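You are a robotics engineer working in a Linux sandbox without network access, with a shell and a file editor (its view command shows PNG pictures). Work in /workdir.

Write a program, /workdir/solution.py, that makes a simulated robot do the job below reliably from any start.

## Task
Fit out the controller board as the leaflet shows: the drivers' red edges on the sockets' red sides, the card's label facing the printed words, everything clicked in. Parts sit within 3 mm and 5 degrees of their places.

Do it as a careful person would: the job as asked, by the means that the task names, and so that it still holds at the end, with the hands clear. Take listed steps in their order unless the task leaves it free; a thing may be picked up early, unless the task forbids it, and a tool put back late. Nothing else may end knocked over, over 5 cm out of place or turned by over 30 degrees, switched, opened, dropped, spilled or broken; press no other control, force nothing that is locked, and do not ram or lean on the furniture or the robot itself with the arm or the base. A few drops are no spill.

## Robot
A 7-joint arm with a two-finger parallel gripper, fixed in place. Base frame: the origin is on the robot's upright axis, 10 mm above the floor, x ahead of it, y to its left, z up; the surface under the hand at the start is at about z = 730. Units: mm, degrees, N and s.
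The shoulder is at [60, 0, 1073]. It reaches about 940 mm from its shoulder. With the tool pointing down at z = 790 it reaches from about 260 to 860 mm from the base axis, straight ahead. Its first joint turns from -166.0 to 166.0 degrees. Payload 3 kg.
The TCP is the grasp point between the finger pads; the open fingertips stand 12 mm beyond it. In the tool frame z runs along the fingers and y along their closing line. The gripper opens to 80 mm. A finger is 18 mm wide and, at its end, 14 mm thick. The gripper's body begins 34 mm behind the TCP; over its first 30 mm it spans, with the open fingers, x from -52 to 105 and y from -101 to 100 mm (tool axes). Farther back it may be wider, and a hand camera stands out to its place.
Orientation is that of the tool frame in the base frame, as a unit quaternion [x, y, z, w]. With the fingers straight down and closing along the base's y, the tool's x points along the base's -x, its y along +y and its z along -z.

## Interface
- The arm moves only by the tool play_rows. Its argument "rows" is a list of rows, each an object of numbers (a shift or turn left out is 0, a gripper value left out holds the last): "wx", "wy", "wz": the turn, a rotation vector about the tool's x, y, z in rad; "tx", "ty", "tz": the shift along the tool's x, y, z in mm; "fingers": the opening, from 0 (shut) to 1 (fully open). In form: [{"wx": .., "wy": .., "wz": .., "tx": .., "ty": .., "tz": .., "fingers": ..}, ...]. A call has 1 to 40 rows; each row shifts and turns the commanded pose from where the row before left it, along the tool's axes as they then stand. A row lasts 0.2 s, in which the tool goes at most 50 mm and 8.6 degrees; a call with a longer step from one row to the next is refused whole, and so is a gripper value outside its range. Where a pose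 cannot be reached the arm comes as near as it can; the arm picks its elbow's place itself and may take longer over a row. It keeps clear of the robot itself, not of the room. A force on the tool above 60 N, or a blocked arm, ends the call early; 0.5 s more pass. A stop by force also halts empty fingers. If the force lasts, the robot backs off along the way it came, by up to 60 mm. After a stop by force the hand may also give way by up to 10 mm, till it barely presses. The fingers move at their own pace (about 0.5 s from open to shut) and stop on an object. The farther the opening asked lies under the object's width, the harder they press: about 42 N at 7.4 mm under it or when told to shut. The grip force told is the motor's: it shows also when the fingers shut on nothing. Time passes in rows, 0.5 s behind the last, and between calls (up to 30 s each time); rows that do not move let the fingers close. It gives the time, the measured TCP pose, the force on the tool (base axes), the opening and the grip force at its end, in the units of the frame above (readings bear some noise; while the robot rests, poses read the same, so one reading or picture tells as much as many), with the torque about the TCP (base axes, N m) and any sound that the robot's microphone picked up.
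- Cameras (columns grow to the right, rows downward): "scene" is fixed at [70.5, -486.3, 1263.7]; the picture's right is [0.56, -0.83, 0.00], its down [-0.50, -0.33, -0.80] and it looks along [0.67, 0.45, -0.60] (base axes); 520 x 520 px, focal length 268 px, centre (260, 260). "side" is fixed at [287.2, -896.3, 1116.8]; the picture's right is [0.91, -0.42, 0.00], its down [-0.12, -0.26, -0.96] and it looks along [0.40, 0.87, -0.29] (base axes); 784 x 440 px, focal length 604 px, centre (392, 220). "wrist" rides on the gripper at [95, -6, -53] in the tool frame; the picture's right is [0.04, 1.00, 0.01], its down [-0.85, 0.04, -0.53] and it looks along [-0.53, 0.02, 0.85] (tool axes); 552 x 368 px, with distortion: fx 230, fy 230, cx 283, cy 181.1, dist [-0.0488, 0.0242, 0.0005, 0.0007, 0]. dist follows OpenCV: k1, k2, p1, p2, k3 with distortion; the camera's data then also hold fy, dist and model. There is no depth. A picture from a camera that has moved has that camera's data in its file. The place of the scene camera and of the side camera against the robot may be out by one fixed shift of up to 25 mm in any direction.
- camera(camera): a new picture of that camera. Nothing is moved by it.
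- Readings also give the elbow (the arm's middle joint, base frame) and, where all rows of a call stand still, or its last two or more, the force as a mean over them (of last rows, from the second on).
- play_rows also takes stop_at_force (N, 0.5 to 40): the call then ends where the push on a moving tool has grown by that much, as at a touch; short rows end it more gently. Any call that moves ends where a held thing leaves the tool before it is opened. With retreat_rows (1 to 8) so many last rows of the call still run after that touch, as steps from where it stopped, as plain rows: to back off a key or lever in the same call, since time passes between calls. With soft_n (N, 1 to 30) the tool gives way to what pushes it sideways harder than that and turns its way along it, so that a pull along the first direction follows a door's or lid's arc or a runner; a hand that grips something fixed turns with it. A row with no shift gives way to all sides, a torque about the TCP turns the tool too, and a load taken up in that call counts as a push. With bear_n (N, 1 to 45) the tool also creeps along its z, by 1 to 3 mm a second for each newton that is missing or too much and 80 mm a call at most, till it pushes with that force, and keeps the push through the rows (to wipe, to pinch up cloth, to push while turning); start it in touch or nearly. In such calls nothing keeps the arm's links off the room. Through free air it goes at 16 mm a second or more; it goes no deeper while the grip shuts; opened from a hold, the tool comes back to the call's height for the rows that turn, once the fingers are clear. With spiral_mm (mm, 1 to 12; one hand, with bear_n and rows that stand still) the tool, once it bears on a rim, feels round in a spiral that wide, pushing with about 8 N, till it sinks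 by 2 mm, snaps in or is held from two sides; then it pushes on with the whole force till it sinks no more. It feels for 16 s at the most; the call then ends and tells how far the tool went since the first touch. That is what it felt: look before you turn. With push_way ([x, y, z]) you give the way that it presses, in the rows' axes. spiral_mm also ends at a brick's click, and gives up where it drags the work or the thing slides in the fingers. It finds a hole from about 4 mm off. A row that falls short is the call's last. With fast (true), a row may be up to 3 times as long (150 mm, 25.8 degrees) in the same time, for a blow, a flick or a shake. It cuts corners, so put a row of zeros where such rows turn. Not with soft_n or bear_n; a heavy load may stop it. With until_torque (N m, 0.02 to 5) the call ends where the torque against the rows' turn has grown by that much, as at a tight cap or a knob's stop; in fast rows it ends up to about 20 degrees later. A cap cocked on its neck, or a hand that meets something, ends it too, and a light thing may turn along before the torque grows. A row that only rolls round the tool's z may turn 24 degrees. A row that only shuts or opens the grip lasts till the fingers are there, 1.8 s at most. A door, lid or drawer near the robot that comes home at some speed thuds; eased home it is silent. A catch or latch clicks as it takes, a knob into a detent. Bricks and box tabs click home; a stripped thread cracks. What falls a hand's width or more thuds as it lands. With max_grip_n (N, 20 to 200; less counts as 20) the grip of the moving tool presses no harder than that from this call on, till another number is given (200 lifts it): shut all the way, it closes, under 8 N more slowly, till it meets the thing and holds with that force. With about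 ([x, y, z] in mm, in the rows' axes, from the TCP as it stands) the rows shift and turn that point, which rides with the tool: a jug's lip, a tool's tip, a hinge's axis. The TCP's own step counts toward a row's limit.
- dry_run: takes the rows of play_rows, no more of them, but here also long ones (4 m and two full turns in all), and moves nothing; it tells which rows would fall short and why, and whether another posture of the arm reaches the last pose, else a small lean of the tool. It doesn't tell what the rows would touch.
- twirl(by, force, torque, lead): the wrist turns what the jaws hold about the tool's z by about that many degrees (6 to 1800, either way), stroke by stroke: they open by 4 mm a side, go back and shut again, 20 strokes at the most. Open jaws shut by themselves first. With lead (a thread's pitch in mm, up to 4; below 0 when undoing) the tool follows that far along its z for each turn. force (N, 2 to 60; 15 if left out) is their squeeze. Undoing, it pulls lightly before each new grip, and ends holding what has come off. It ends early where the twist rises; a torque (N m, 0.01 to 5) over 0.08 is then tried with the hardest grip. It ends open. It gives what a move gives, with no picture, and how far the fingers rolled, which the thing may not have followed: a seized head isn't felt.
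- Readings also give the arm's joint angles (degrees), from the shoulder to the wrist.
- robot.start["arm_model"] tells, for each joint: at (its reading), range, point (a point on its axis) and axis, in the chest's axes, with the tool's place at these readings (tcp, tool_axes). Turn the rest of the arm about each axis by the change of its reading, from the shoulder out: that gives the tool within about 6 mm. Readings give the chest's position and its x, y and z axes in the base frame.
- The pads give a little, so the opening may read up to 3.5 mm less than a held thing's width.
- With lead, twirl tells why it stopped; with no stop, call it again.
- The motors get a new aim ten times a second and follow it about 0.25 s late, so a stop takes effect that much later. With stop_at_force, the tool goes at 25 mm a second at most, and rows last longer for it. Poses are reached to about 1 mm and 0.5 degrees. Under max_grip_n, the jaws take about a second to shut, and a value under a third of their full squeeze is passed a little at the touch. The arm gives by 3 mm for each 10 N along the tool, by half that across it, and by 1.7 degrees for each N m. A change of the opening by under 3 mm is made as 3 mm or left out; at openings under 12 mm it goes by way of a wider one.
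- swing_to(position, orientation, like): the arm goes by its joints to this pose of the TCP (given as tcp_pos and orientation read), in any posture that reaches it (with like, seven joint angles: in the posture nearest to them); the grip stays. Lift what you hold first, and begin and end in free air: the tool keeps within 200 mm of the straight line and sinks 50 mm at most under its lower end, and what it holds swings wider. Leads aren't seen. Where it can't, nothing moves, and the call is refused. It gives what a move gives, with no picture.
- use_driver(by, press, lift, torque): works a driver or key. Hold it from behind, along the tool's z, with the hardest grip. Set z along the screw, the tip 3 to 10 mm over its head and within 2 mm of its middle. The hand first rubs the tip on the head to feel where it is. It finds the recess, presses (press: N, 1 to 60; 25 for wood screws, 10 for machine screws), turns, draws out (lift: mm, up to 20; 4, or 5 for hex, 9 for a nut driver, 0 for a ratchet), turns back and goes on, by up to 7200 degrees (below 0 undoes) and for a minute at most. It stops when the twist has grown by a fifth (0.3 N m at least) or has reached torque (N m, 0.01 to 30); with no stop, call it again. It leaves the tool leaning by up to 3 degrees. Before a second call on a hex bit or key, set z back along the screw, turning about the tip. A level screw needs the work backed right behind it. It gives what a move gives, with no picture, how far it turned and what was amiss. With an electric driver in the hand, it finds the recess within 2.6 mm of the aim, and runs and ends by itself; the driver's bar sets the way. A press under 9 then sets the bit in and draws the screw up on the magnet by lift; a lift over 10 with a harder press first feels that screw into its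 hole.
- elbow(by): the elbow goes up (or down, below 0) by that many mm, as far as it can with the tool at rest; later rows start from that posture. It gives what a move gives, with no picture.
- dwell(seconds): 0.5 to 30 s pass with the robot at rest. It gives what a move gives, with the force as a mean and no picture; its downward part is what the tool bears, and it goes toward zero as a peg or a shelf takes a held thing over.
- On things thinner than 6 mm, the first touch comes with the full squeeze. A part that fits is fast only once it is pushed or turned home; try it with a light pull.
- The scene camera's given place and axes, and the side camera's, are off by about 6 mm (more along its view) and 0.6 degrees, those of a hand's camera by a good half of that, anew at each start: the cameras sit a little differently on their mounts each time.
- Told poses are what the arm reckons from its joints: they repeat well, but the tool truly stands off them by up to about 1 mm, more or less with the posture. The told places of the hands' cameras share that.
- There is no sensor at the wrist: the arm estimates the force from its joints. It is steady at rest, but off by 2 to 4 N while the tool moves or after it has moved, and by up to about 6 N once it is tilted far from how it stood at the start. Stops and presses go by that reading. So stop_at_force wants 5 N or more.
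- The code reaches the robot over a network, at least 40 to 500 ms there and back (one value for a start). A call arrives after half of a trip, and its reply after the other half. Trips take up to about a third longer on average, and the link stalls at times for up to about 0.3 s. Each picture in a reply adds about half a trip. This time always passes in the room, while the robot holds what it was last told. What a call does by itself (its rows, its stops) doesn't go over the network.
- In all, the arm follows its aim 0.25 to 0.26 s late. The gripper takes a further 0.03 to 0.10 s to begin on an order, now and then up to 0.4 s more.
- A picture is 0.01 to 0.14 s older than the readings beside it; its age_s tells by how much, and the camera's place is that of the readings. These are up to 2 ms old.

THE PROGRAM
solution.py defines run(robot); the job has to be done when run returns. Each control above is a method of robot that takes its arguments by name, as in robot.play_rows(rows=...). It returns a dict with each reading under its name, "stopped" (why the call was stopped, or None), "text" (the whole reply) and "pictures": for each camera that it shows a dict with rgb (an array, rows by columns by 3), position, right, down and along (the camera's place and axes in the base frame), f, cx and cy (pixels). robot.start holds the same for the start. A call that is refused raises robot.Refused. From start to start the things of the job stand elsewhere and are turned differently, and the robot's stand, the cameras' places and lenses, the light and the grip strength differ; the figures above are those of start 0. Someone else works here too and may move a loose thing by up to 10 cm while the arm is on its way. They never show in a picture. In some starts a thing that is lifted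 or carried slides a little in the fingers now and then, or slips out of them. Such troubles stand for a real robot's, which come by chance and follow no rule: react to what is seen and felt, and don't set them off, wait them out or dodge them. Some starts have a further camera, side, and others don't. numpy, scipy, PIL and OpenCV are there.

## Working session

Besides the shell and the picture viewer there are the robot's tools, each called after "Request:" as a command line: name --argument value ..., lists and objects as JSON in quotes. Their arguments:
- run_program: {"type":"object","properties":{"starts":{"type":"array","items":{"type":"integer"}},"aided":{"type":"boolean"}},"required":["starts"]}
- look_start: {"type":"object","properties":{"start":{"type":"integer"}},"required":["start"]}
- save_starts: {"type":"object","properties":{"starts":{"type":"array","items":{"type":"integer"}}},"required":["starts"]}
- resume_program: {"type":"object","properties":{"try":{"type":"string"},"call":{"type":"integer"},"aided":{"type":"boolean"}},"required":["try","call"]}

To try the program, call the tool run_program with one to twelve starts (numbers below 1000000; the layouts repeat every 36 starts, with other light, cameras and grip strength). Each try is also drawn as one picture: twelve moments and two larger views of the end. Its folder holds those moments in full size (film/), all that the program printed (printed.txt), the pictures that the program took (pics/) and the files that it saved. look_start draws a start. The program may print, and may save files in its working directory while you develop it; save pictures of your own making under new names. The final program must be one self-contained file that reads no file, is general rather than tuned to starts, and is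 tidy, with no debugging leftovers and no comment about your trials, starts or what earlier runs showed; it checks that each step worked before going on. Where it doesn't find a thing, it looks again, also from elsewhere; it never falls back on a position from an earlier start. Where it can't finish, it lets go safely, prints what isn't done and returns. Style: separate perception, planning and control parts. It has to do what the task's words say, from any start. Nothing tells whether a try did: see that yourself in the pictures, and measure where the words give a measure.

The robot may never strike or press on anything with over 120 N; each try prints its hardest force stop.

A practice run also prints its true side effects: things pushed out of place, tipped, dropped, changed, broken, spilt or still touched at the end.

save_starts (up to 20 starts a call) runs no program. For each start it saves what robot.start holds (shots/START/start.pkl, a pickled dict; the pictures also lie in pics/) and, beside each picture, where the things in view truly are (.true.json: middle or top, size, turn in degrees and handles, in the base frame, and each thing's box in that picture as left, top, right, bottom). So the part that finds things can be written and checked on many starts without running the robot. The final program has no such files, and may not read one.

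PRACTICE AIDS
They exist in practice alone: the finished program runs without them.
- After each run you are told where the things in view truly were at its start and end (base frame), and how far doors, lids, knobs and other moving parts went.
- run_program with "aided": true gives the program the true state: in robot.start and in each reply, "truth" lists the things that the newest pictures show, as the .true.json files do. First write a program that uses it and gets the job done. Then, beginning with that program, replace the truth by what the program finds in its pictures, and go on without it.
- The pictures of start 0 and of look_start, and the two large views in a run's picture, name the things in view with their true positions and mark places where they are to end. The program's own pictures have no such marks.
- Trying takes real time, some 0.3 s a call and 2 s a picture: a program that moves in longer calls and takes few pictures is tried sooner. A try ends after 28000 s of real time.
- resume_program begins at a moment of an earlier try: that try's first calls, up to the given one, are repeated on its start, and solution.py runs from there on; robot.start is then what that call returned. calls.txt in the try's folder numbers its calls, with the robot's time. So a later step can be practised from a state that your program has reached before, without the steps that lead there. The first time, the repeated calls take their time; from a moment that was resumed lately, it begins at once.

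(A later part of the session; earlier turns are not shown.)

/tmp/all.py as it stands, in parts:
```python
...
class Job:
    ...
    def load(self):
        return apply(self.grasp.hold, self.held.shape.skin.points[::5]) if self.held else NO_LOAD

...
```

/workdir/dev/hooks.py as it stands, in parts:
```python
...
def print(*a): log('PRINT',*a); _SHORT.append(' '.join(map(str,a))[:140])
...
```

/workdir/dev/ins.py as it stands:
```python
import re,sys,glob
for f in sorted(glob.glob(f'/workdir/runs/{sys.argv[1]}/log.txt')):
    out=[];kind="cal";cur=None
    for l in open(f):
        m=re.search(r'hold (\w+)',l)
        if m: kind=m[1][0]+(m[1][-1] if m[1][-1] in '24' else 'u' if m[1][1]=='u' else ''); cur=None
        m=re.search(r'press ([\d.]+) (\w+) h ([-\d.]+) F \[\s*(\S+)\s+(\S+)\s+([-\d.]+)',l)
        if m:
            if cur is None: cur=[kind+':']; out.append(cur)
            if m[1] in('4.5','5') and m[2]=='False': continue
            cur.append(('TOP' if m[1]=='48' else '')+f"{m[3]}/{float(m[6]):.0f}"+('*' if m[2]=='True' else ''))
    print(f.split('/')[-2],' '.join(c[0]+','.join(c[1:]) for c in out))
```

Request:
run_program --starts '[52,53,54,55,56,57,58,59,60,61,62,65]' --aided true

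```text
start 52: the program ran to its end; ended at 1667 s after 1033 calls; force stops 0; side effects: none; picture: runs/037_start52/film.png
truly, at the start (base frame, mm): stepper driver middle [591.0, -25.0, 754.0], turned -91.0 degrees; stepper driver middle [494.0, -53.0, 745.0], turned -54.0 degrees; stepper driver middle [592.0, 75.0, 745.0], turned 65.0 degrees; stepper driver middle [731.0, -62.0, 750.0], turned -171.0 degrees; stepper driver middle [638.0, -127.0, 754.0], turned 0.0 degrees; red fuse middle [590.0, -560.0, 741.0], turned 97.0 degrees; yellow fuse middle [665.0, -519.0, 749.0], turned -91.0 degrees; memory card middle [515.0, -504.0, 763.0], turned 93.0 degrees; two-way terminal plug middle [697.0, -255.0, 753.0], turned 36.0 degrees; four-way terminal plug middle [683.0, -478.0, 753.0], turned 166.0 degrees; fan bracket middle [684.0, -58.0, 763.0], turned 80.0 degrees; controller board middle [591.0, -258.0, 770.0], turned -92.0 degrees; controller kit board middle [614.0, -259.0, 748.0], turned -92.0 degrees
truly, at the end (base frame, mm): stepper driver middle [616.0, -261.0, 770.0], turned -93.0 degrees; stepper driver middle [618.0, -215.0, 770.0], turned -93.0 degrees; stepper driver middle [615.0, -306.0, 770.0], turned -92.0 degrees; stepper driver middle [615.0, -284.0, 770.0], turned -93.0 degrees; stepper driver middle [617.0, -238.0, 770.0], turned -93.0 degrees; red fuse middle [569.0, -194.0, 768.0], turned 88.0 degrees; yellow fuse middle [568.0, -225.0, 768.0], turned 88.0 degrees; memory card middle [567.0, -259.0, 772.0], turned -92.0 degrees; two-way terminal plug middle [566.0, -289.0, 768.0], turned -92.0 degrees; four-way terminal plug middle [564.0, -322.0, 768.0], turned -92.0 degrees; fan bracket middle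 [616.0, -261.0, 792.0], turned -92.0 degrees; controller board middle [594.0, -260.0, 770.0], turned -92.0 degrees; controller kit board middle [616.0, -260.0, 748.0], turned -92.0 degrees; controller leaflet middle [874.0, -404.0, 871.0], turned -105.0 degrees
truly, parts that move: brown spares box front wall turns from 90 (shut) to 0 (open) degrees: -0 at the start, -0 to -0 on the way, -0 at the end; brown spares box wall top turns from 90 (shut) to 0 (open) degrees: -0 at the start, -0 to -0 on the way, -0 at the end
red fuse: fingers did not close on part as planned | search | All parts are clicked in. [sim 1667s real 1674s cpu 145s calls 1033 pics 166 rss 333]

start 53: the program ran to its end; ended at 1367 s after 884 calls; force stops 0; side effects: none; picture: runs/037_start53/film.png
truly, at the start (base frame, mm): stepper driver middle [580.0, 190.0, 748.0], turned 65.0 degrees; stepper driver middle [496.0, 89.0, 750.0], turned -151.0 degrees; stepper driver middle [491.0, 16.0, 748.0], turned -122.0 degrees; stepper driver middle [714.0, -187.0, 756.0], turned 63.0 degrees; stepper driver middle [718.0, -299.0, 756.0], turned 124.0 degrees; red fuse middle [569.0, -384.0, 752.0], turned -30.0 degrees; yellow fuse middle [644.0, -428.0, 752.0], turned 55.0 degrees; memory card middle [594.0, -379.0, 765.0], turned 81.0 degrees; two-way terminal plug middle [776.0, -245.0, 747.0], turned -119.0 degrees; four-way terminal plug middle [554.0, -294.0, 756.0], turned -21.0 degrees; fan bracket middle [688.0, 54.0, 766.0], turned -86.0 degrees; controller board middle [622.0, -146.0, 772.0], turned -86.0 degrees; controller kit board middle [645.0, -144.0, 750.0], turned -86.0 degrees
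truly, at the end (base frame, mm): stepper driver middle [653.0, -193.0, 772.0], turned -86.0 degrees; stepper driver middle [651.0, -169.0, 772.0], turned -86.0 degrees; stepper driver middle [649.0, -146.0, 772.0], turned -86.0 degrees; stepper driver middle [648.0, -123.0, 772.0], turned -85.0 degrees; stepper driver middle [646.0, -100.0, 772.0], turned -85.0 degrees; red fuse middle [594.0, -85.0, 770.0], turned 94.0 degrees; yellow fuse middle [596.0, -116.0, 770.0], turned 94.0 degrees; memory card middle [599.0, -150.0, 774.0], turned -86.0 degrees; two-way terminal plug middle [602.0, -181.0, 770.0], turned -86.0 degrees; four-way terminal plug middle [604.0, -214.0, 770.0], turned 95.0 degrees; fan bracket middle [649.0, -146.0, 795.0], turned 94.0 degrees; controller board middle [626.0, -148.0, 772.0], turned -86.0 degrees; controller kit board middle [650.0, -146.0, 750.0], turned -85.0 degrees; controller leaflet middle [921.0, -252.0, 873.0], turned -89.0 degrees
All parts are clicked in. [sim 1367s real 1468s cpu 124s calls 884 pics 139 rss 244]

start 54: the program ran to its end; ended at 1455 s after 960 calls; force stops 0; side effects: none; picture: runs/037_start54/film.png
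truly, at the start (base frame, mm): stepper driver middle [413.0, 496.0, 752.0], turned 111.0 degrees; stepper driver middle [433.0, 371.0, 752.0], turned -59.0 degrees; stepper driver middle [506.0, 370.0, 752.0], turned 141.0 degrees; stepper driver middle [627.0, 440.0, 752.0], turned -180.0 degrees; stepper driver middle [661.0, 415.0, 752.0], turned -54.0 degrees; red fuse middle [713.0, 116.0, 747.0], turned -84.0 degrees; yellow fuse middle [713.0, 85.0, 747.0], turned 54.0 degrees; memory card middle [763.0, 109.0, 761.0], turned 148.0 degrees; two-way terminal plug middle [720.0, 329.0, 752.0], turned 91.0 degrees; four-way terminal plug middle [829.0, 217.0, 752.0], turned 163.0 degrees; fan bracket middle [527.0, 511.0, 759.0], turned -6.0 degrees
truly, at the end (base frame, mm): stepper driver middle [677.0, 290.0, 768.0], turned -44.0 degrees; stepper driver middle [627.0, 339.0, 768.0], turned -44.0 degrees; stepper driver middle [610.0, 356.0, 768.0], turned -45.0 degrees; stepper driver middle [660.0, 306.0, 768.0], turned -44.0 degrees; stepper driver middle [643.0, 323.0, 768.0], turned -44.0 degrees; red fuse middle [560.0, 333.0, 766.0], turned 136.0 degrees; yellow fuse middle [583.0, 311.0, 766.0], turned 136.0 degrees; memory card middle [608.0, 286.0, 770.0], turned -45.0 degrees; two-way terminal plug middle [630.0, 264.0, 766.0], turned -45.0 degrees; four-way terminal plug middle [654.0, 241.0, 766.0], turned -45.0 degrees; fan bracket middle [643.0, 323.0, 791.0], turned -44.0 degrees; controller board middle [627.0, 306.0, 768.0], turned -44.0 degrees; controller kit board middle [643.0, 323.0, 746.0], turned -45.0 degrees; controller leaflet middle [899.0, 385.0, 869.0], turned -45.0 degrees
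driver 1: part slipped out | driver 4: part slipped out | red fuse: part slipped out | four-way plug: part slipped out | All parts are clicked in. [sim 1455s real 1549s cpu 135s calls 960 pics 157 rss 253]

start 55: the program ran to its end; ended at 1617 s after 1070 calls; force stops 0; side effects: none; picture: runs/037_start55/film.png
truly, at the start (base frame, mm): stepper driver middle [599.0, 22.0, 760.0], turned 92.0 degrees; stepper driver middle [551.0, 25.0, 760.0], turned -144.0 degrees; stepper driver middle [580.0, 157.0, 756.0], turned 179.0 degrees; stepper driver middle [763.0, -9.0, 755.0], turned 3.0 degrees; stepper driver middle [625.0, -15.0, 760.0], turned 146.0 degrees; red fuse middle [579.0, -319.0, 755.0], turned -107.0 degrees; yellow fuse middle [540.0, -53.0, 753.0], turned 103.0 degrees; memory card middle [624.0, -382.0, 768.0], turned 86.0 degrees; two-way terminal plug middle [766.0, -278.0, 759.0], turned 4.0 degrees; four-way terminal plug middle [749.0, -379.0, 759.0], turned -14.0 degrees; fan bracket middle [705.0, 47.0, 769.0], turned 59.0 degrees; yellow towel middle [687.0, 350.0, 770.0], its own corners [[712.0, 451.0, 753.0], [615.0, 366.0, 746.0], [667.0, 227.0, 747.0], [733.0, 400.0, 760.0]], 20% lying open
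truly, at the end (base frame, mm): stepper driver middle [660.0, -146.0, 776.0], turned -87.0 degrees; stepper driver middle [659.0, -124.0, 776.0], turned -87.0 degrees; stepper driver middle [663.0, -192.0, 776.0], turned -87.0 degrees; stepper driver middle [662.0, -169.0, 776.0], turned -87.0 degrees; stepper driver middle [658.0, -101.0, 776.0], turned -87.0 degrees; red fuse middle [608.0, -85.0, 774.0], turned 93.0 degrees; yellow fuse middle [609.0, -115.0, 774.0], turned 93.0 degrees; memory card middle [611.0, -149.0, 778.0], turned -87.0 degrees; two-way terminal plug middle [613.0, -180.0, 774.0], turned -86.0 degrees; four-way terminal plug middle [615.0, -212.0, 774.0], turned -87.0 degrees; fan bracket middle [660.0, -146.0, 798.0], turned 93.0 degrees; controller board middle [638.0, -148.0, 776.0], turned -87.0 degrees; controller kit board middle [660.0, -146.0, 754.0], turned -87.0 degrees; controller leaflet middle [951.0, -219.0, 877.0], turned -86.0 degrees
card: part slipped out | card: part slipped out | card: part slipped out | All parts are clicked in. [sim 1617s real 1724s cpu 148s calls 1070 pics 175 rss 252]

start 56: the program ran to its end; ended at 1350 s after 903 calls; force stops 2, the hardest at 72 N; side effects: none; picture: runs/037_start56/film.png
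truly, at the start (base frame, mm): stepper driver middle [332.0, -386.0, 753.0], turned -84.0 degrees; stepper driver middle [454.0, -340.0, 753.0], turned -170.0 degrees; stepper driver middle [382.0, -365.0, 753.0], turned 127.0 degrees; stepper driver middle [403.0, -458.0, 753.0], turned -148.0 degrees; stepper driver middle [438.0, -571.0, 753.0], turned -162.0 degrees; red fuse middle [227.0, -790.0, 749.0], turned 75.0 degrees; yellow fuse middle [118.0, -624.0, 740.0], turned -39.0 degrees; memory card middle [143.0, -714.0, 762.0], turned 35.0 degrees; two-way terminal plug middle [305.0, -669.0, 753.0], turned -4.0 degrees; four-way terminal plug middle [176.0, -578.0, 753.0], turned 158.0 degrees; fan bracket middle [493.0, -435.0, 763.0], turned -129.0 degrees
truly, at the end (base frame, mm): stepper driver middle [357.0, -516.0, 769.0], turned -129.0 degrees; stepper driver middle [299.0, -588.0, 769.0], turned -128.0 degrees; stepper driver middle [328.0, -552.0, 769.0], turned -129.0 degrees; stepper driver middle [343.0, -534.0, 769.0], turned -128.0 degrees; stepper driver middle [314.0, -570.0, 769.0], turned -129.0 degrees; red fuse middle [330.0, -470.0, 767.0], turned 52.0 degrees; yellow fuse middle [311.0, -493.0, 767.0], turned 52.0 degrees; memory card middle [289.0, -521.0, 771.0], turned -129.0 degrees; two-way terminal plug middle [270.0, -545.0, 767.0], turned -128.0 degrees; four-way terminal plug middle [249.0, -571.0, 767.0], turned -128.0 degrees; fan bracket middle [328.0, -552.0, 792.0], turned -128.0 degrees; controller board middle [310.0, -538.0, 769.0], turned -128.0 degrees; controller kit board middle [328.0, -552.0, 747.0], turned -129.0 degrees; controller leaflet middle [448.0, -792.0, 870.0], turned -133.0 degrees
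All parts are clicked in. [sim 1350s real 1489s cpu 124s calls 903 pics 145 rss 244]

start 57: the program ran to its end; ended at 1387 s after 880 calls; force stops 0; side effects: none; picture: runs/037_start57/film.png
truly, at the start (base frame, mm): stepper driver middle [577.0, -124.0, 756.0], turned 177.0 degrees; stepper driver middle [541.0, -231.0, 756.0], turned -25.0 degrees; stepper driver middle [452.0, -250.0, 752.0], turned 117.0 degrees; stepper driver middle [729.0, -317.0, 748.0], turned -24.0 degrees; stepper driver middle [533.0, -548.0, 758.0], turned -176.0 degrees; red fuse middle [576.0, -661.0, 752.0], turned 55.0 degrees; yellow fuse middle [432.0, -587.0, 743.0], turned 0.0 degrees; memory card middle [456.0, -629.0, 765.0], turned 82.0 degrees; two-way terminal plug middle [643.0, -391.0, 756.0], turned -101.0 degrees; four-way terminal plug middle [580.0, -615.0, 756.0], turned -71.0 degrees; fan bracket middle [652.0, -213.0, 766.0], turned -97.0 degrees; yellow towel middle [685.0, 91.0, 766.0], its own corners [[727.0, 187.0, 749.0], [618.0, 118.0, 742.0], [646.0, -27.0, 744.0], [740.0, 132.0, 757.0]], 20% lying open; controller board middle [551.0, -391.0, 772.0], turned -97.0 degrees
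truly, at the end (base frame, mm): stepper driver middle [572.0, -418.0, 772.0], turned -97.0 degrees; stepper driver middle [575.0, -396.0, 772.0], turned -97.0 degrees; stepper driver middle [580.0, -351.0, 772.0], turned -97.0 degrees; stepper driver middle [569.0, -441.0, 772.0], turned -97.0 degrees; stepper driver middle [578.0, -373.0, 772.0], turned -97.0 degrees; red fuse middle [534.0, -326.0, 770.0], turned 83.0 degrees; yellow fuse middle [530.0, -356.0, 770.0], turned 83.0 degrees; memory card middle [526.0, -390.0, 774.0], turned -97.0 degrees; two-way terminal plug middle [523.0, -420.0, 770.0], turned -97.0 degrees; four-way terminal plug middle [519.0, -452.0, 770.0], turned 83.0 degrees; fan bracket middle [575.0, -396.0, 794.0], turned 83.0 degrees; controller board middle [552.0, -393.0, 772.0], turned -97.0 degrees; controller kit board middle [575.0, -395.0, 750.0], turned -97.0 degrees; controller leaflet middle [849.0, -533.0, 874.0], turned -96.0 degrees
driver 4: part slipped out | search | All parts are clicked in. [sim 1387s real 1447s cpu 122s calls 880 pics 145 rss 257]

start 58: the program ran to its end; ended at 1316 s after 879 calls; force stops 0; side effects: none; picture: runs/037_start58/film.png
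truly, at the start (base frame, mm): stepper driver middle [634.0, 57.0, 747.0], turned 30.0 degrees; stepper driver middle [516.0, 45.0, 747.0], turned 121.0 degrees; stepper driver middle [590.0, 81.0, 747.0], turned 149.0 degrees; stepper driver middle [739.0, -60.0, 742.0], turned 151.0 degrees; stepper driver middle [688.0, -132.0, 747.0], turned 16.0 degrees; red fuse middle [551.0, -308.0, 742.0], turned 87.0 degrees; yellow fuse middle [677.0, -432.0, 742.0], turned 52.0 degrees; memory card middle [541.0, -445.0, 755.0], turned 81.0 degrees; two-way terminal plug middle [679.0, -263.0, 746.0], turned 111.0 degrees; four-way terminal plug middle [577.0, -360.0, 746.0], turned 33.0 degrees; fan bracket middle [688.0, 33.0, 756.0], turned 72.0 degrees; controller board middle [594.0, -181.0, 763.0], turned -90.0 degrees; controller kit board middle [618.0, -181.0, 740.0], turned -90.0 degrees
truly, at the end (base frame, mm): stepper driver middle [620.0, -205.0, 763.0], turned -90.0 degrees; stepper driver middle [620.0, -157.0, 763.0], turned -90.0 degrees; stepper driver middle [621.0, -229.0, 763.0], turned -90.0 degrees; stepper driver middle [620.0, -181.0, 763.0], turned -90.0 degrees; stepper driver middle [620.0, -133.0, 763.0], turned -90.0 degrees; red fuse middle [568.0, -114.0, 761.0], turned 90.0 degrees; yellow fuse middle [568.0, -145.0, 761.0], turned 90.0 degrees; memory card middle [569.0, -181.0, 765.0], turned -90.0 degrees; two-way terminal plug middle [569.0, -213.0, 761.0], turned -90.0 degrees; four-way terminal plug middle [569.0, -247.0, 761.0], turned -90.0 degrees; fan bracket middle [620.0, -181.0, 786.0], turned 90.0 degrees; controller board middle [596.0, -181.0, 763.0], turned -90.0 degrees; controller kit board middle [620.0, -181.0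, 740.0], turned -90.0 degrees; controller leaflet middle [879.0, -349.0, 863.0], turned -92.0 degrees
All parts are clicked in. [sim 1316s real 1409s cpu 114s calls 879 pics 133 rss 240]

start 59: the program ran to its end; ended at 1317 s after 859 calls; force stops 0; side effects: none; picture: runs/037_start59/film.png
truly, at the start (base frame, mm): stepper driver middle [602.0, 41.0, 750.0], turned 119.0 degrees; stepper driver middle [575.0, -53.0, 754.0], turned -102.0 degrees; stepper driver middle [679.0, 80.0, 741.0], turned -135.0 degrees; stepper driver middle [609.0, -101.0, 750.0], turned 83.0 degrees; stepper driver middle [698.0, -316.0, 750.0], turned 39.0 degrees; red fuse middle [516.0, -170.0, 741.0], turned 9.0 degrees; yellow fuse middle [498.0, -356.0, 737.0], turned 117.0 degrees; memory card middle [522.0, -466.0, 758.0], turned 90.0 degrees; two-way terminal plug middle [651.0, -407.0, 749.0], turned 175.0 degrees; four-way terminal plug middle [628.0, -441.0, 749.0], turned -101.0 degrees; fan bracket middle [691.0, -41.0, 759.0], turned -93.0 degrees; controller board middle [602.0, -226.0, 765.0], turned -93.0 degrees; controller kit board middle [624.0, -227.0, 744.0], turned -93.0 degrees
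truly, at the end (base frame, mm): stepper driver middle [625.0, -250.0, 765.0], turned -93.0 degrees; stepper driver middle [626.0, -227.0, 765.0], turned -93.0 degrees; stepper driver middle [624.0, -273.0, 765.0], turned -93.0 degrees; stepper driver middle [627.0, -205.0, 765.0], turned -92.0 degrees; stepper driver middle [628.0, -182.0, 765.0], turned -93.0 degrees; red fuse middle [580.0, -161.0, 764.0], turned 87.0 degrees; yellow fuse middle [578.0, -191.0, 764.0], turned 87.0 degrees; memory card middle [577.0, -225.0, 767.0], turned -92.0 degrees; two-way terminal plug middle [575.0, -255.0, 764.0], turned 87.0 degrees; four-way terminal plug middle [574.0, -288.0, 764.0], turned 88.0 degrees; fan bracket middle [626.0, -227.0, 788.0], turned 87.0 degrees; controller board middle [603.0, -226.0, 765.0], turned -93.0 degrees; controller kit board middle [626.0, -228.0, 744.0], turned -93.0 degrees; controller leaflet middle [916.0, -349.0, 867.0], turned -96.0 degrees
All parts are clicked in. [sim 1317s real 1487s cpu 112s calls 859 pics 133 rss 241]

start 60: the program ran to its end; ended at 1752 s after 886 calls; force stops 1, the hardest at 70 N; side effects: none; picture: runs/037_start60/film.png
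truly, at the start (base frame, mm): stepper driver middle [422.0, 557.0, 757.0], turned -178.0 degrees; stepper driver middle [381.0, 576.0, 753.0], turned 149.0 degrees; stepper driver middle [440.0, 480.0, 757.0], turned -103.0 degrees; stepper driver middle [740.0, 368.0, 757.0], turned 62.0 degrees; stepper driver middle [562.0, 583.0, 753.0], turned 72.0 degrees; red fuse middle [486.0, 340.0, 750.0], turned -136.0 degrees; yellow fuse middle [664.0, 207.0, 752.0], turned -4.0 degrees; memory card middle [763.0, 130.0, 766.0], turned 141.0 degrees; two-way terminal plug middle [664.0, 422.0, 757.0], turned -124.0 degrees; four-way terminal plug middle [743.0, 211.0, 757.0], turned 158.0 degrees; fan bracket middle [513.0, 547.0, 767.0], turned 138.0 degrees
truly, at the end (base frame, mm): stepper driver middle [626.0, 371.0, 774.0], turned -42.0 degrees; stepper driver middle [644.0, 355.0, 774.0], turned -43.0 degrees; stepper driver middle [590.0, 403.0, 774.0], turned -42.0 degrees; stepper driver middle [608.0, 387.0, 774.0], turned -42.0 degrees; stepper driver middle [661.0, 339.0, 774.0], turned -42.0 degrees; red fuse middle [541.0, 377.0, 772.0], turned 138.0 degrees; yellow fuse middle [564.0, 356.0, 772.0], turned 138.0 degrees; memory card middle [591.0, 332.0, 776.0], turned -42.0 degrees; two-way terminal plug middle [615.0, 311.0, 772.0], turned 138.0 degrees; four-way terminal plug middle [640.0, 289.0, 772.0], turned -42.0 degrees; fan bracket middle [626.0, 371.0, 797.0], turned -42.0 degrees; controller board middle [610.0, 353.0, 774.0], turned -42.0 degrees; controller kit board middle [625.0, 371.0, 751.0], turned -42.0 degrees; controller leaflet middle [911.0, 492.0, 874.0], turned -37.0 degrees
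All parts are clicked in. [sim 1752s real 1792s cpu 137s calls 886 pics 145 rss 327]

start 61: the program ran to its end; ended at 1253 s after 830 calls; force stops 0; side effects: none; picture: runs/037_start61/film.png
truly, at the start (base frame, mm): stepper driver middle [364.0, 401.0, 754.0], turned 27.0 degrees; stepper driver middle [404.0, 535.0, 763.0], turned 153.0 degrees; stepper driver middle [653.0, 182.0, 763.0], turned -171.0 degrees; stepper driver middle [607.0, 562.0, 759.0], turned -5.0 degrees; stepper driver middle [639.0, 431.0, 763.0], turned -10.0 degrees; red fuse middle [786.0, 179.0, 758.0], turned -22.0 degrees; yellow fuse middle [821.0, 190.0, 758.0], turned -59.0 degrees; memory card middle [759.0, 124.0, 772.0], turned 152.0 degrees; two-way terminal plug middle [709.0, 342.0, 763.0], turned -75.0 degrees; four-way terminal plug middle [816.0, 237.0, 763.0], turned 33.0 degrees; fan bracket middle [484.0, 524.0, 773.0], turned -58.0 degrees; yellow towel middle [268.0, 718.0, 772.0], its own corners [[212.0, 806.0, 756.0], [207.0, 678.0, 748.0], [342.0, 619.0, 750.0], [264.0, 786.0, 763.0]], 20% lying open
truly, at the end (base frame, mm): stepper driver middle [590.0, 370.0, 779.0], turned -41.0 degrees; stepper driver middle [625.0, 339.0, 779.0], turned -41.0 degrees; stepper driver middle [572.0, 385.0, 779.0], turned -40.0 degrees; stepper driver middle [643.0, 324.0, 779.0], turned -40.0 degrees; stepper driver middle [608.0, 354.0, 779.0], turned -41.0 degrees; red fuse middle [525.0, 359.0, 777.0], turned 139.0 degrees; yellow fuse middle [548.0, 339.0, 777.0], turned 139.0 degrees; memory card middle [575.0, 316.0, 781.0], turned -40.0 degrees; two-way terminal plug middle [598.0, 296.0, 777.0], turned -41.0 degrees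; four-way terminal plug middle [624.0, 274.0, 777.0], turned -41.0 degrees; fan bracket middle [608.0, 354.0, 802.0], turned 139.0 degrees; controller board middle [593.0, 337.0, 779.0], turned -41.0 degrees; controller kit board middle [608.0, 354.0, 757.0], turned -41.0 degrees; controller leaflet middle [872.0, 471.0, 880.0], turned -42.0 degrees
All parts are clicked in. [sim 1253s real 1340s cpu 116s calls 830 pics 137 rss 242]

start 62: the program ran to its end; ended at 1409 s after 886 calls; force stops 2, the hardest at 60 N; side effects: none; picture: runs/037_start62/film.png
truly, at the start (base frame, mm): stepper driver middle [411.0, 502.0, 763.0], turned 17.0 degrees; stepper driver middle [415.0, 586.0, 756.0], turned 141.0 degrees; stepper driver middle [424.0, 334.0, 754.0], turned -124.0 degrees; stepper driver middle [439.0, 462.0, 767.0], turned -41.0 degrees; stepper driver middle [690.0, 391.0, 763.0], turned 18.0 degrees; red fuse middle [721.0, 158.0, 758.0], turned 90.0 degrees; yellow fuse middle [674.0, 134.0, 758.0], turned 115.0 degrees; memory card middle [734.0, 89.0, 772.0], turned 134.0 degrees; two-way terminal plug middle [712.0, 340.0, 762.0], turned 46.0 degrees; four-way terminal plug middle [849.0, 183.0, 762.0], turned 8.0 degrees; fan bracket middle [508.0, 510.0, 773.0], turned -66.0 degrees; controller board middle [592.0, 318.0, 779.0], turned -46.0 degrees; controller kit board middle [609.0, 335.0, 756.0], turned -46.0 degrees
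truly, at the end (base frame, mm): stepper driver middle [628.0, 318.0, 779.0], turned -46.0 degrees; stepper driver middle [644.0, 301.0, 779.0], turned -46.0 degrees; stepper driver middle [578.0, 370.0, 779.0], turned -46.0 degrees; stepper driver middle [595.0, 352.0, 779.0], turned -46.0 degrees; stepper driver middle [611.0, 335.0, 779.0], turned -46.0 degrees; red fuse middle [527.0, 348.0, 777.0], turned 134.0 degrees; yellow fuse middle [549.0, 325.0, 777.0], turned -46.0 degrees; memory card middle [574.0, 299.0, 781.0], turned -47.0 degrees; two-way terminal plug middle [596.0, 276.0, 777.0], turned -46.0 degrees; four-way terminal plug middle [619.0, 252.0, 777.0], turned -46.0 degrees; fan bracket middle [611.0, 335.0, 803.0], turned -46.0 degrees; controller board middle [594.0, 319.0, 779.0], turned -46.0 degrees; controller kit board middle [611.0, 336.0, 756.0], turned -46.0 degrees; controller leaflet middle [852.0, 457.0, 879.0], turned -36.0 degrees
driver 4: part slipped out | search | two-way plug: part slipped out | All parts are clicked in. [sim 1409s real 1532s cpu 121s calls 886 pics 142 rss 253]

start 65: the program ran to its end; ended at 1473 s after 1016 calls; force stops 0; side effects: none; picture: runs/037_start65/film.png
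truly, at the start (base frame, mm): stepper driver middle [492.0, -214.0, 750.0], turned -28.0 degrees; stepper driver middle [530.0, -165.0, 750.0], turned 80.0 degrees; stepper driver middle [519.0, -73.0, 750.0], turned -6.0 degrees; stepper driver middle [728.0, -201.0, 745.0], turned -76.0 degrees; stepper driver middle [647.0, -446.0, 750.0], turned -56.0 degrees; red fuse middle [548.0, -214.0, 745.0], turned 62.0 degrees; yellow fuse middle [533.0, -481.0, 745.0], turned 23.0 degrees; memory card middle [512.0, -573.0, 759.0], turned 90.0 degrees; two-way terminal plug middle [570.0, -464.0, 749.0], turned -176.0 degrees; four-way terminal plug middle [637.0, -601.0, 749.0], turned -51.0 degrees; fan bracket middle [649.0, -132.0, 760.0], turned 71.0 degrees; yellow towel middle [666.0, 150.0, 759.0], its own corners [[703.0, 247.0, 742.0], [597.0, 175.0, 735.0], [631.0, 31.0, 737.0], [718.0, 194.0, 749.0]], 20% lying open
truly, at the end (base frame, mm): stepper driver middle [580.0, -293.0, 766.0], turned -94.0 degrees; stepper driver middle [578.0, -317.0, 766.0], turned -94.0 degrees; stepper driver middle [575.0, -364.0, 766.0], turned -94.0 degrees; stepper driver middle [574.0, -387.0, 766.0], turned -94.0 degrees; stepper driver middle [577.0, -340.0, 766.0], turned -94.0 degrees; red fuse middle [530.0, -270.0, 764.0], turned 86.0 degrees; yellow fuse middle [528.0, -301.0, 764.0], turned 86.0 degrees; memory card middle [526.0, -337.0, 768.0], turned -94.0 degrees; two-way terminal plug middle [524.0, -368.0, 764.0], turned -94.0 degrees; four-way terminal plug middle [521.0, -402.0, 764.0], turned -94.0 degrees; fan bracket middle [577.0, -340.0, 789.0], turned -94.0 degrees; controller board middle [553.0, -339.0, 766.0], turned -94.0 degrees; controller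 kit board middle [576.0, -340.0, 743.0], turned -94.0 degrees; controller leaflet middle [791.0, -530.0, 867.0], turned -94.0 degrees
driver 1: part slipped out | yellow fuse: part slipped out | two-way plug: part slipped out | All parts are clicked in. [sim 1473s real 1583s cpu 132s calls 1016 pics 153 rss 243]
```

```bash
cd /workdir/dev; W=190 ./lg 037_start62 | tail -12; cat > /tmp/t5.py <<'E'
import pickle,glob,numpy as np
for f in sorted(glob.glob('/workdir/runs/037_*/data.pkl')):
    d=pickle.load(open(f,'rb')); T=d['views'][-1]['truth']
    tl=[(t['name'].split()[-1][:4],t.get('tilt')) for t in T if t['name'].split()[-1] in('driver','fuse','card','plug','bracket')]
    log=open(f.replace('data.pkl','log.txt')).read()
    print(f.split('/')[-2],len(tl),'max tilt',max(tl,key=lambda x:x[1] or 0),'snaps',log.count('heard: snap'),'pops',log.count('pop'),'LEG',log.count('LEG'),'lean',log.count('leant')+log.count('blocked'),'fore',int(min(l[3] for l in d['legs'])),'thud',log.count('thud'))
E
python /tmp/t5.py; python ins.py '037_*' | awk '{print $1,$NF}' | tr '\n' ' '
```

```text
[864 1376s] grip 39.0
[869 1382s] follow [138, 139] True [0.6 0.1] 0.10
[869 1382s] hold fan ev 105 v [138, 139] [0. 0. 0.] T [-0.5 -0.5 0.5] tilt 0 
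[874 1391s] lower 2.5 xy [0.3 0.4] tilt 0 F [-0.7 -0.5 5.7]
[875 1393s] press 5 False h 1.4 F [-0.4 1.1 7.3]
[878 1397s] play_rows ['heard: snap'] F [-3.3, -3.4, 18.4] w 39.0 q [ 16 38 15 104 -15 38 -93]
[878 1397s] press 21 True h 1.1 F [-3.1 -2.4 16.8]
[878 1397s] press 50 True h 1.1 F [-3.1 -2.4 16.8]
[885 1406s] follow [140, 141] True [0.3 0.1] -0.07
[885 1406s] refine fan ev 106 v [140, 141] at [ 0. 23.6 46.6] tilt 0 m 1.95 c 0.55 p 0.73 e 0.82 free T [-0.1 -0.7 -0.3] tilt 0
[885 1406s] off [ 0. -0.3 0.3] 0.1
[886 1409s] PRINT All parts are clicked in.
037_start52 11 max tilt ('driv', 0) snaps 11 pops 0 LEG 0 lean 0 fore 107 thud 0
037_start53 11 max tilt ('driv', 0) snaps 11 pops 0 LEG 0 lean 0 fore 123 thud 0
037_start54 11 max tilt ('driv', 0) snaps 11 pops 0 LEG 3 lean 0 fore 111 thud 0
037_start55 11 max tilt ('driv', 0) snaps 11 pops 0 LEG 0 lean 0 fore 64 thud 0
037_start56 11 max tilt ('driv', 0) snaps 11 pops 0 LEG 0 lean 0 fore 119 thud 0
037_start57 11 max tilt ('driv', 0) snaps 11 pops 0 LEG 0 lean 0 fore 123 thud 0
037_start58 11 max tilt ('driv', 0) snaps 11 pops 0 LEG 0 lean 0 fore 117 thud 0
037_start59 11 max tilt ('driv', 0) snaps 11 pops 0 LEG 0 lean 0 fore 118 thud 0
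037_start60 11 max tilt ('driv', 0) snaps 11 pops 0 LEG 0 lean 0 fore 101 thud 0
037_start61 11 max tilt ('driv', 0) snaps 11 pops 0 LEG 0 lean 0 fore 92 thud 0
037_start62 11 max tilt ('driv', 0) snaps 11 pops 0 LEG 0 lean 0 fore 93 thud 0
037_start65 11 max tilt ('driv', 0) snaps 11 pops 0 LEG 0 lean 0 fore 89 thud 0
037_start52 f:1.8/19*,1.8/19* 037_start53 f:1.5/19*,1.5/19* 037_start54 f:1.3/16*,1.3/16* 037_start55 f:1.4/18*,1.4/18* 037_start56 f:2.5/22,1.5/35* 037_start57 f:1.4/18*,1.4/18* 037_start58 f:1.5/21*,1.5/21* 037_start59 f:0.9/16*,0.9/16* 037_start60 f:1.0/16*,1.0/16* 037_start61 f:1.8/24,1.0/31* 037_start62 f:1.1/17*,1.1/17* 037_start65 f:1.0/15*,1.0/15* 
```

```bash
cd /workdir; cat src/*.py > solution.py; rm -rf log.txt __pycache__; grep -n "open(\|pickle\|truth\|import " solution.py; tail -32 solution.py; cp solution.py dev/final_v1.py.txt
```

```text
6:import collections
7:import contextlib
8:import copy
9:import functools
10:import itertools
11:import re
13:import cv2
14:import numpy as np
15:from scipy import ndimage
16:from scipy.spatial import ConvexHull, cKDTree
17:from scipy.spatial.transform import Rotation
            self.inspect(part, np.r_[self.arm.tool[:2, 3], self.world.table + 12])

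    def work(self):
        views = self.take_bearings()
        with self.attempt("the search"):
            self.search(views)
        for seat in self.world.seats:
            self.fit(seat)

    def leave(self):
        """Let go of whatever is held, and take the hand clear of the work."""
        with contextlib.suppress(Trouble):
            self.free_hand()
        if self.held:
            with contextlib.suppress(Trouble):
                self.arm.lower(raised(self.arm.aim, self.world.table + 12 - self.arm.aim[2, 3]), 4, 6)
                self.release(12)
        self.travel(hand(apply(self.world.kit.pose, (0, -110, 170)), hand_yaw(self.arm.aim)))


def run(robot):
    job = Job(robot)
    for step in (job.work, job.leave):
        try:
            step()
        except Exception as trouble:
            print("Stopped:", trouble)
        if job.planner is None:
            print("Not done: nothing is fitted.")
            return
    undone = [seat.name for seat in job.world.seats if seat.part is None]
    print("Not done: " + ", ".join(undone) if undone else "All parts are clicked in.")
```

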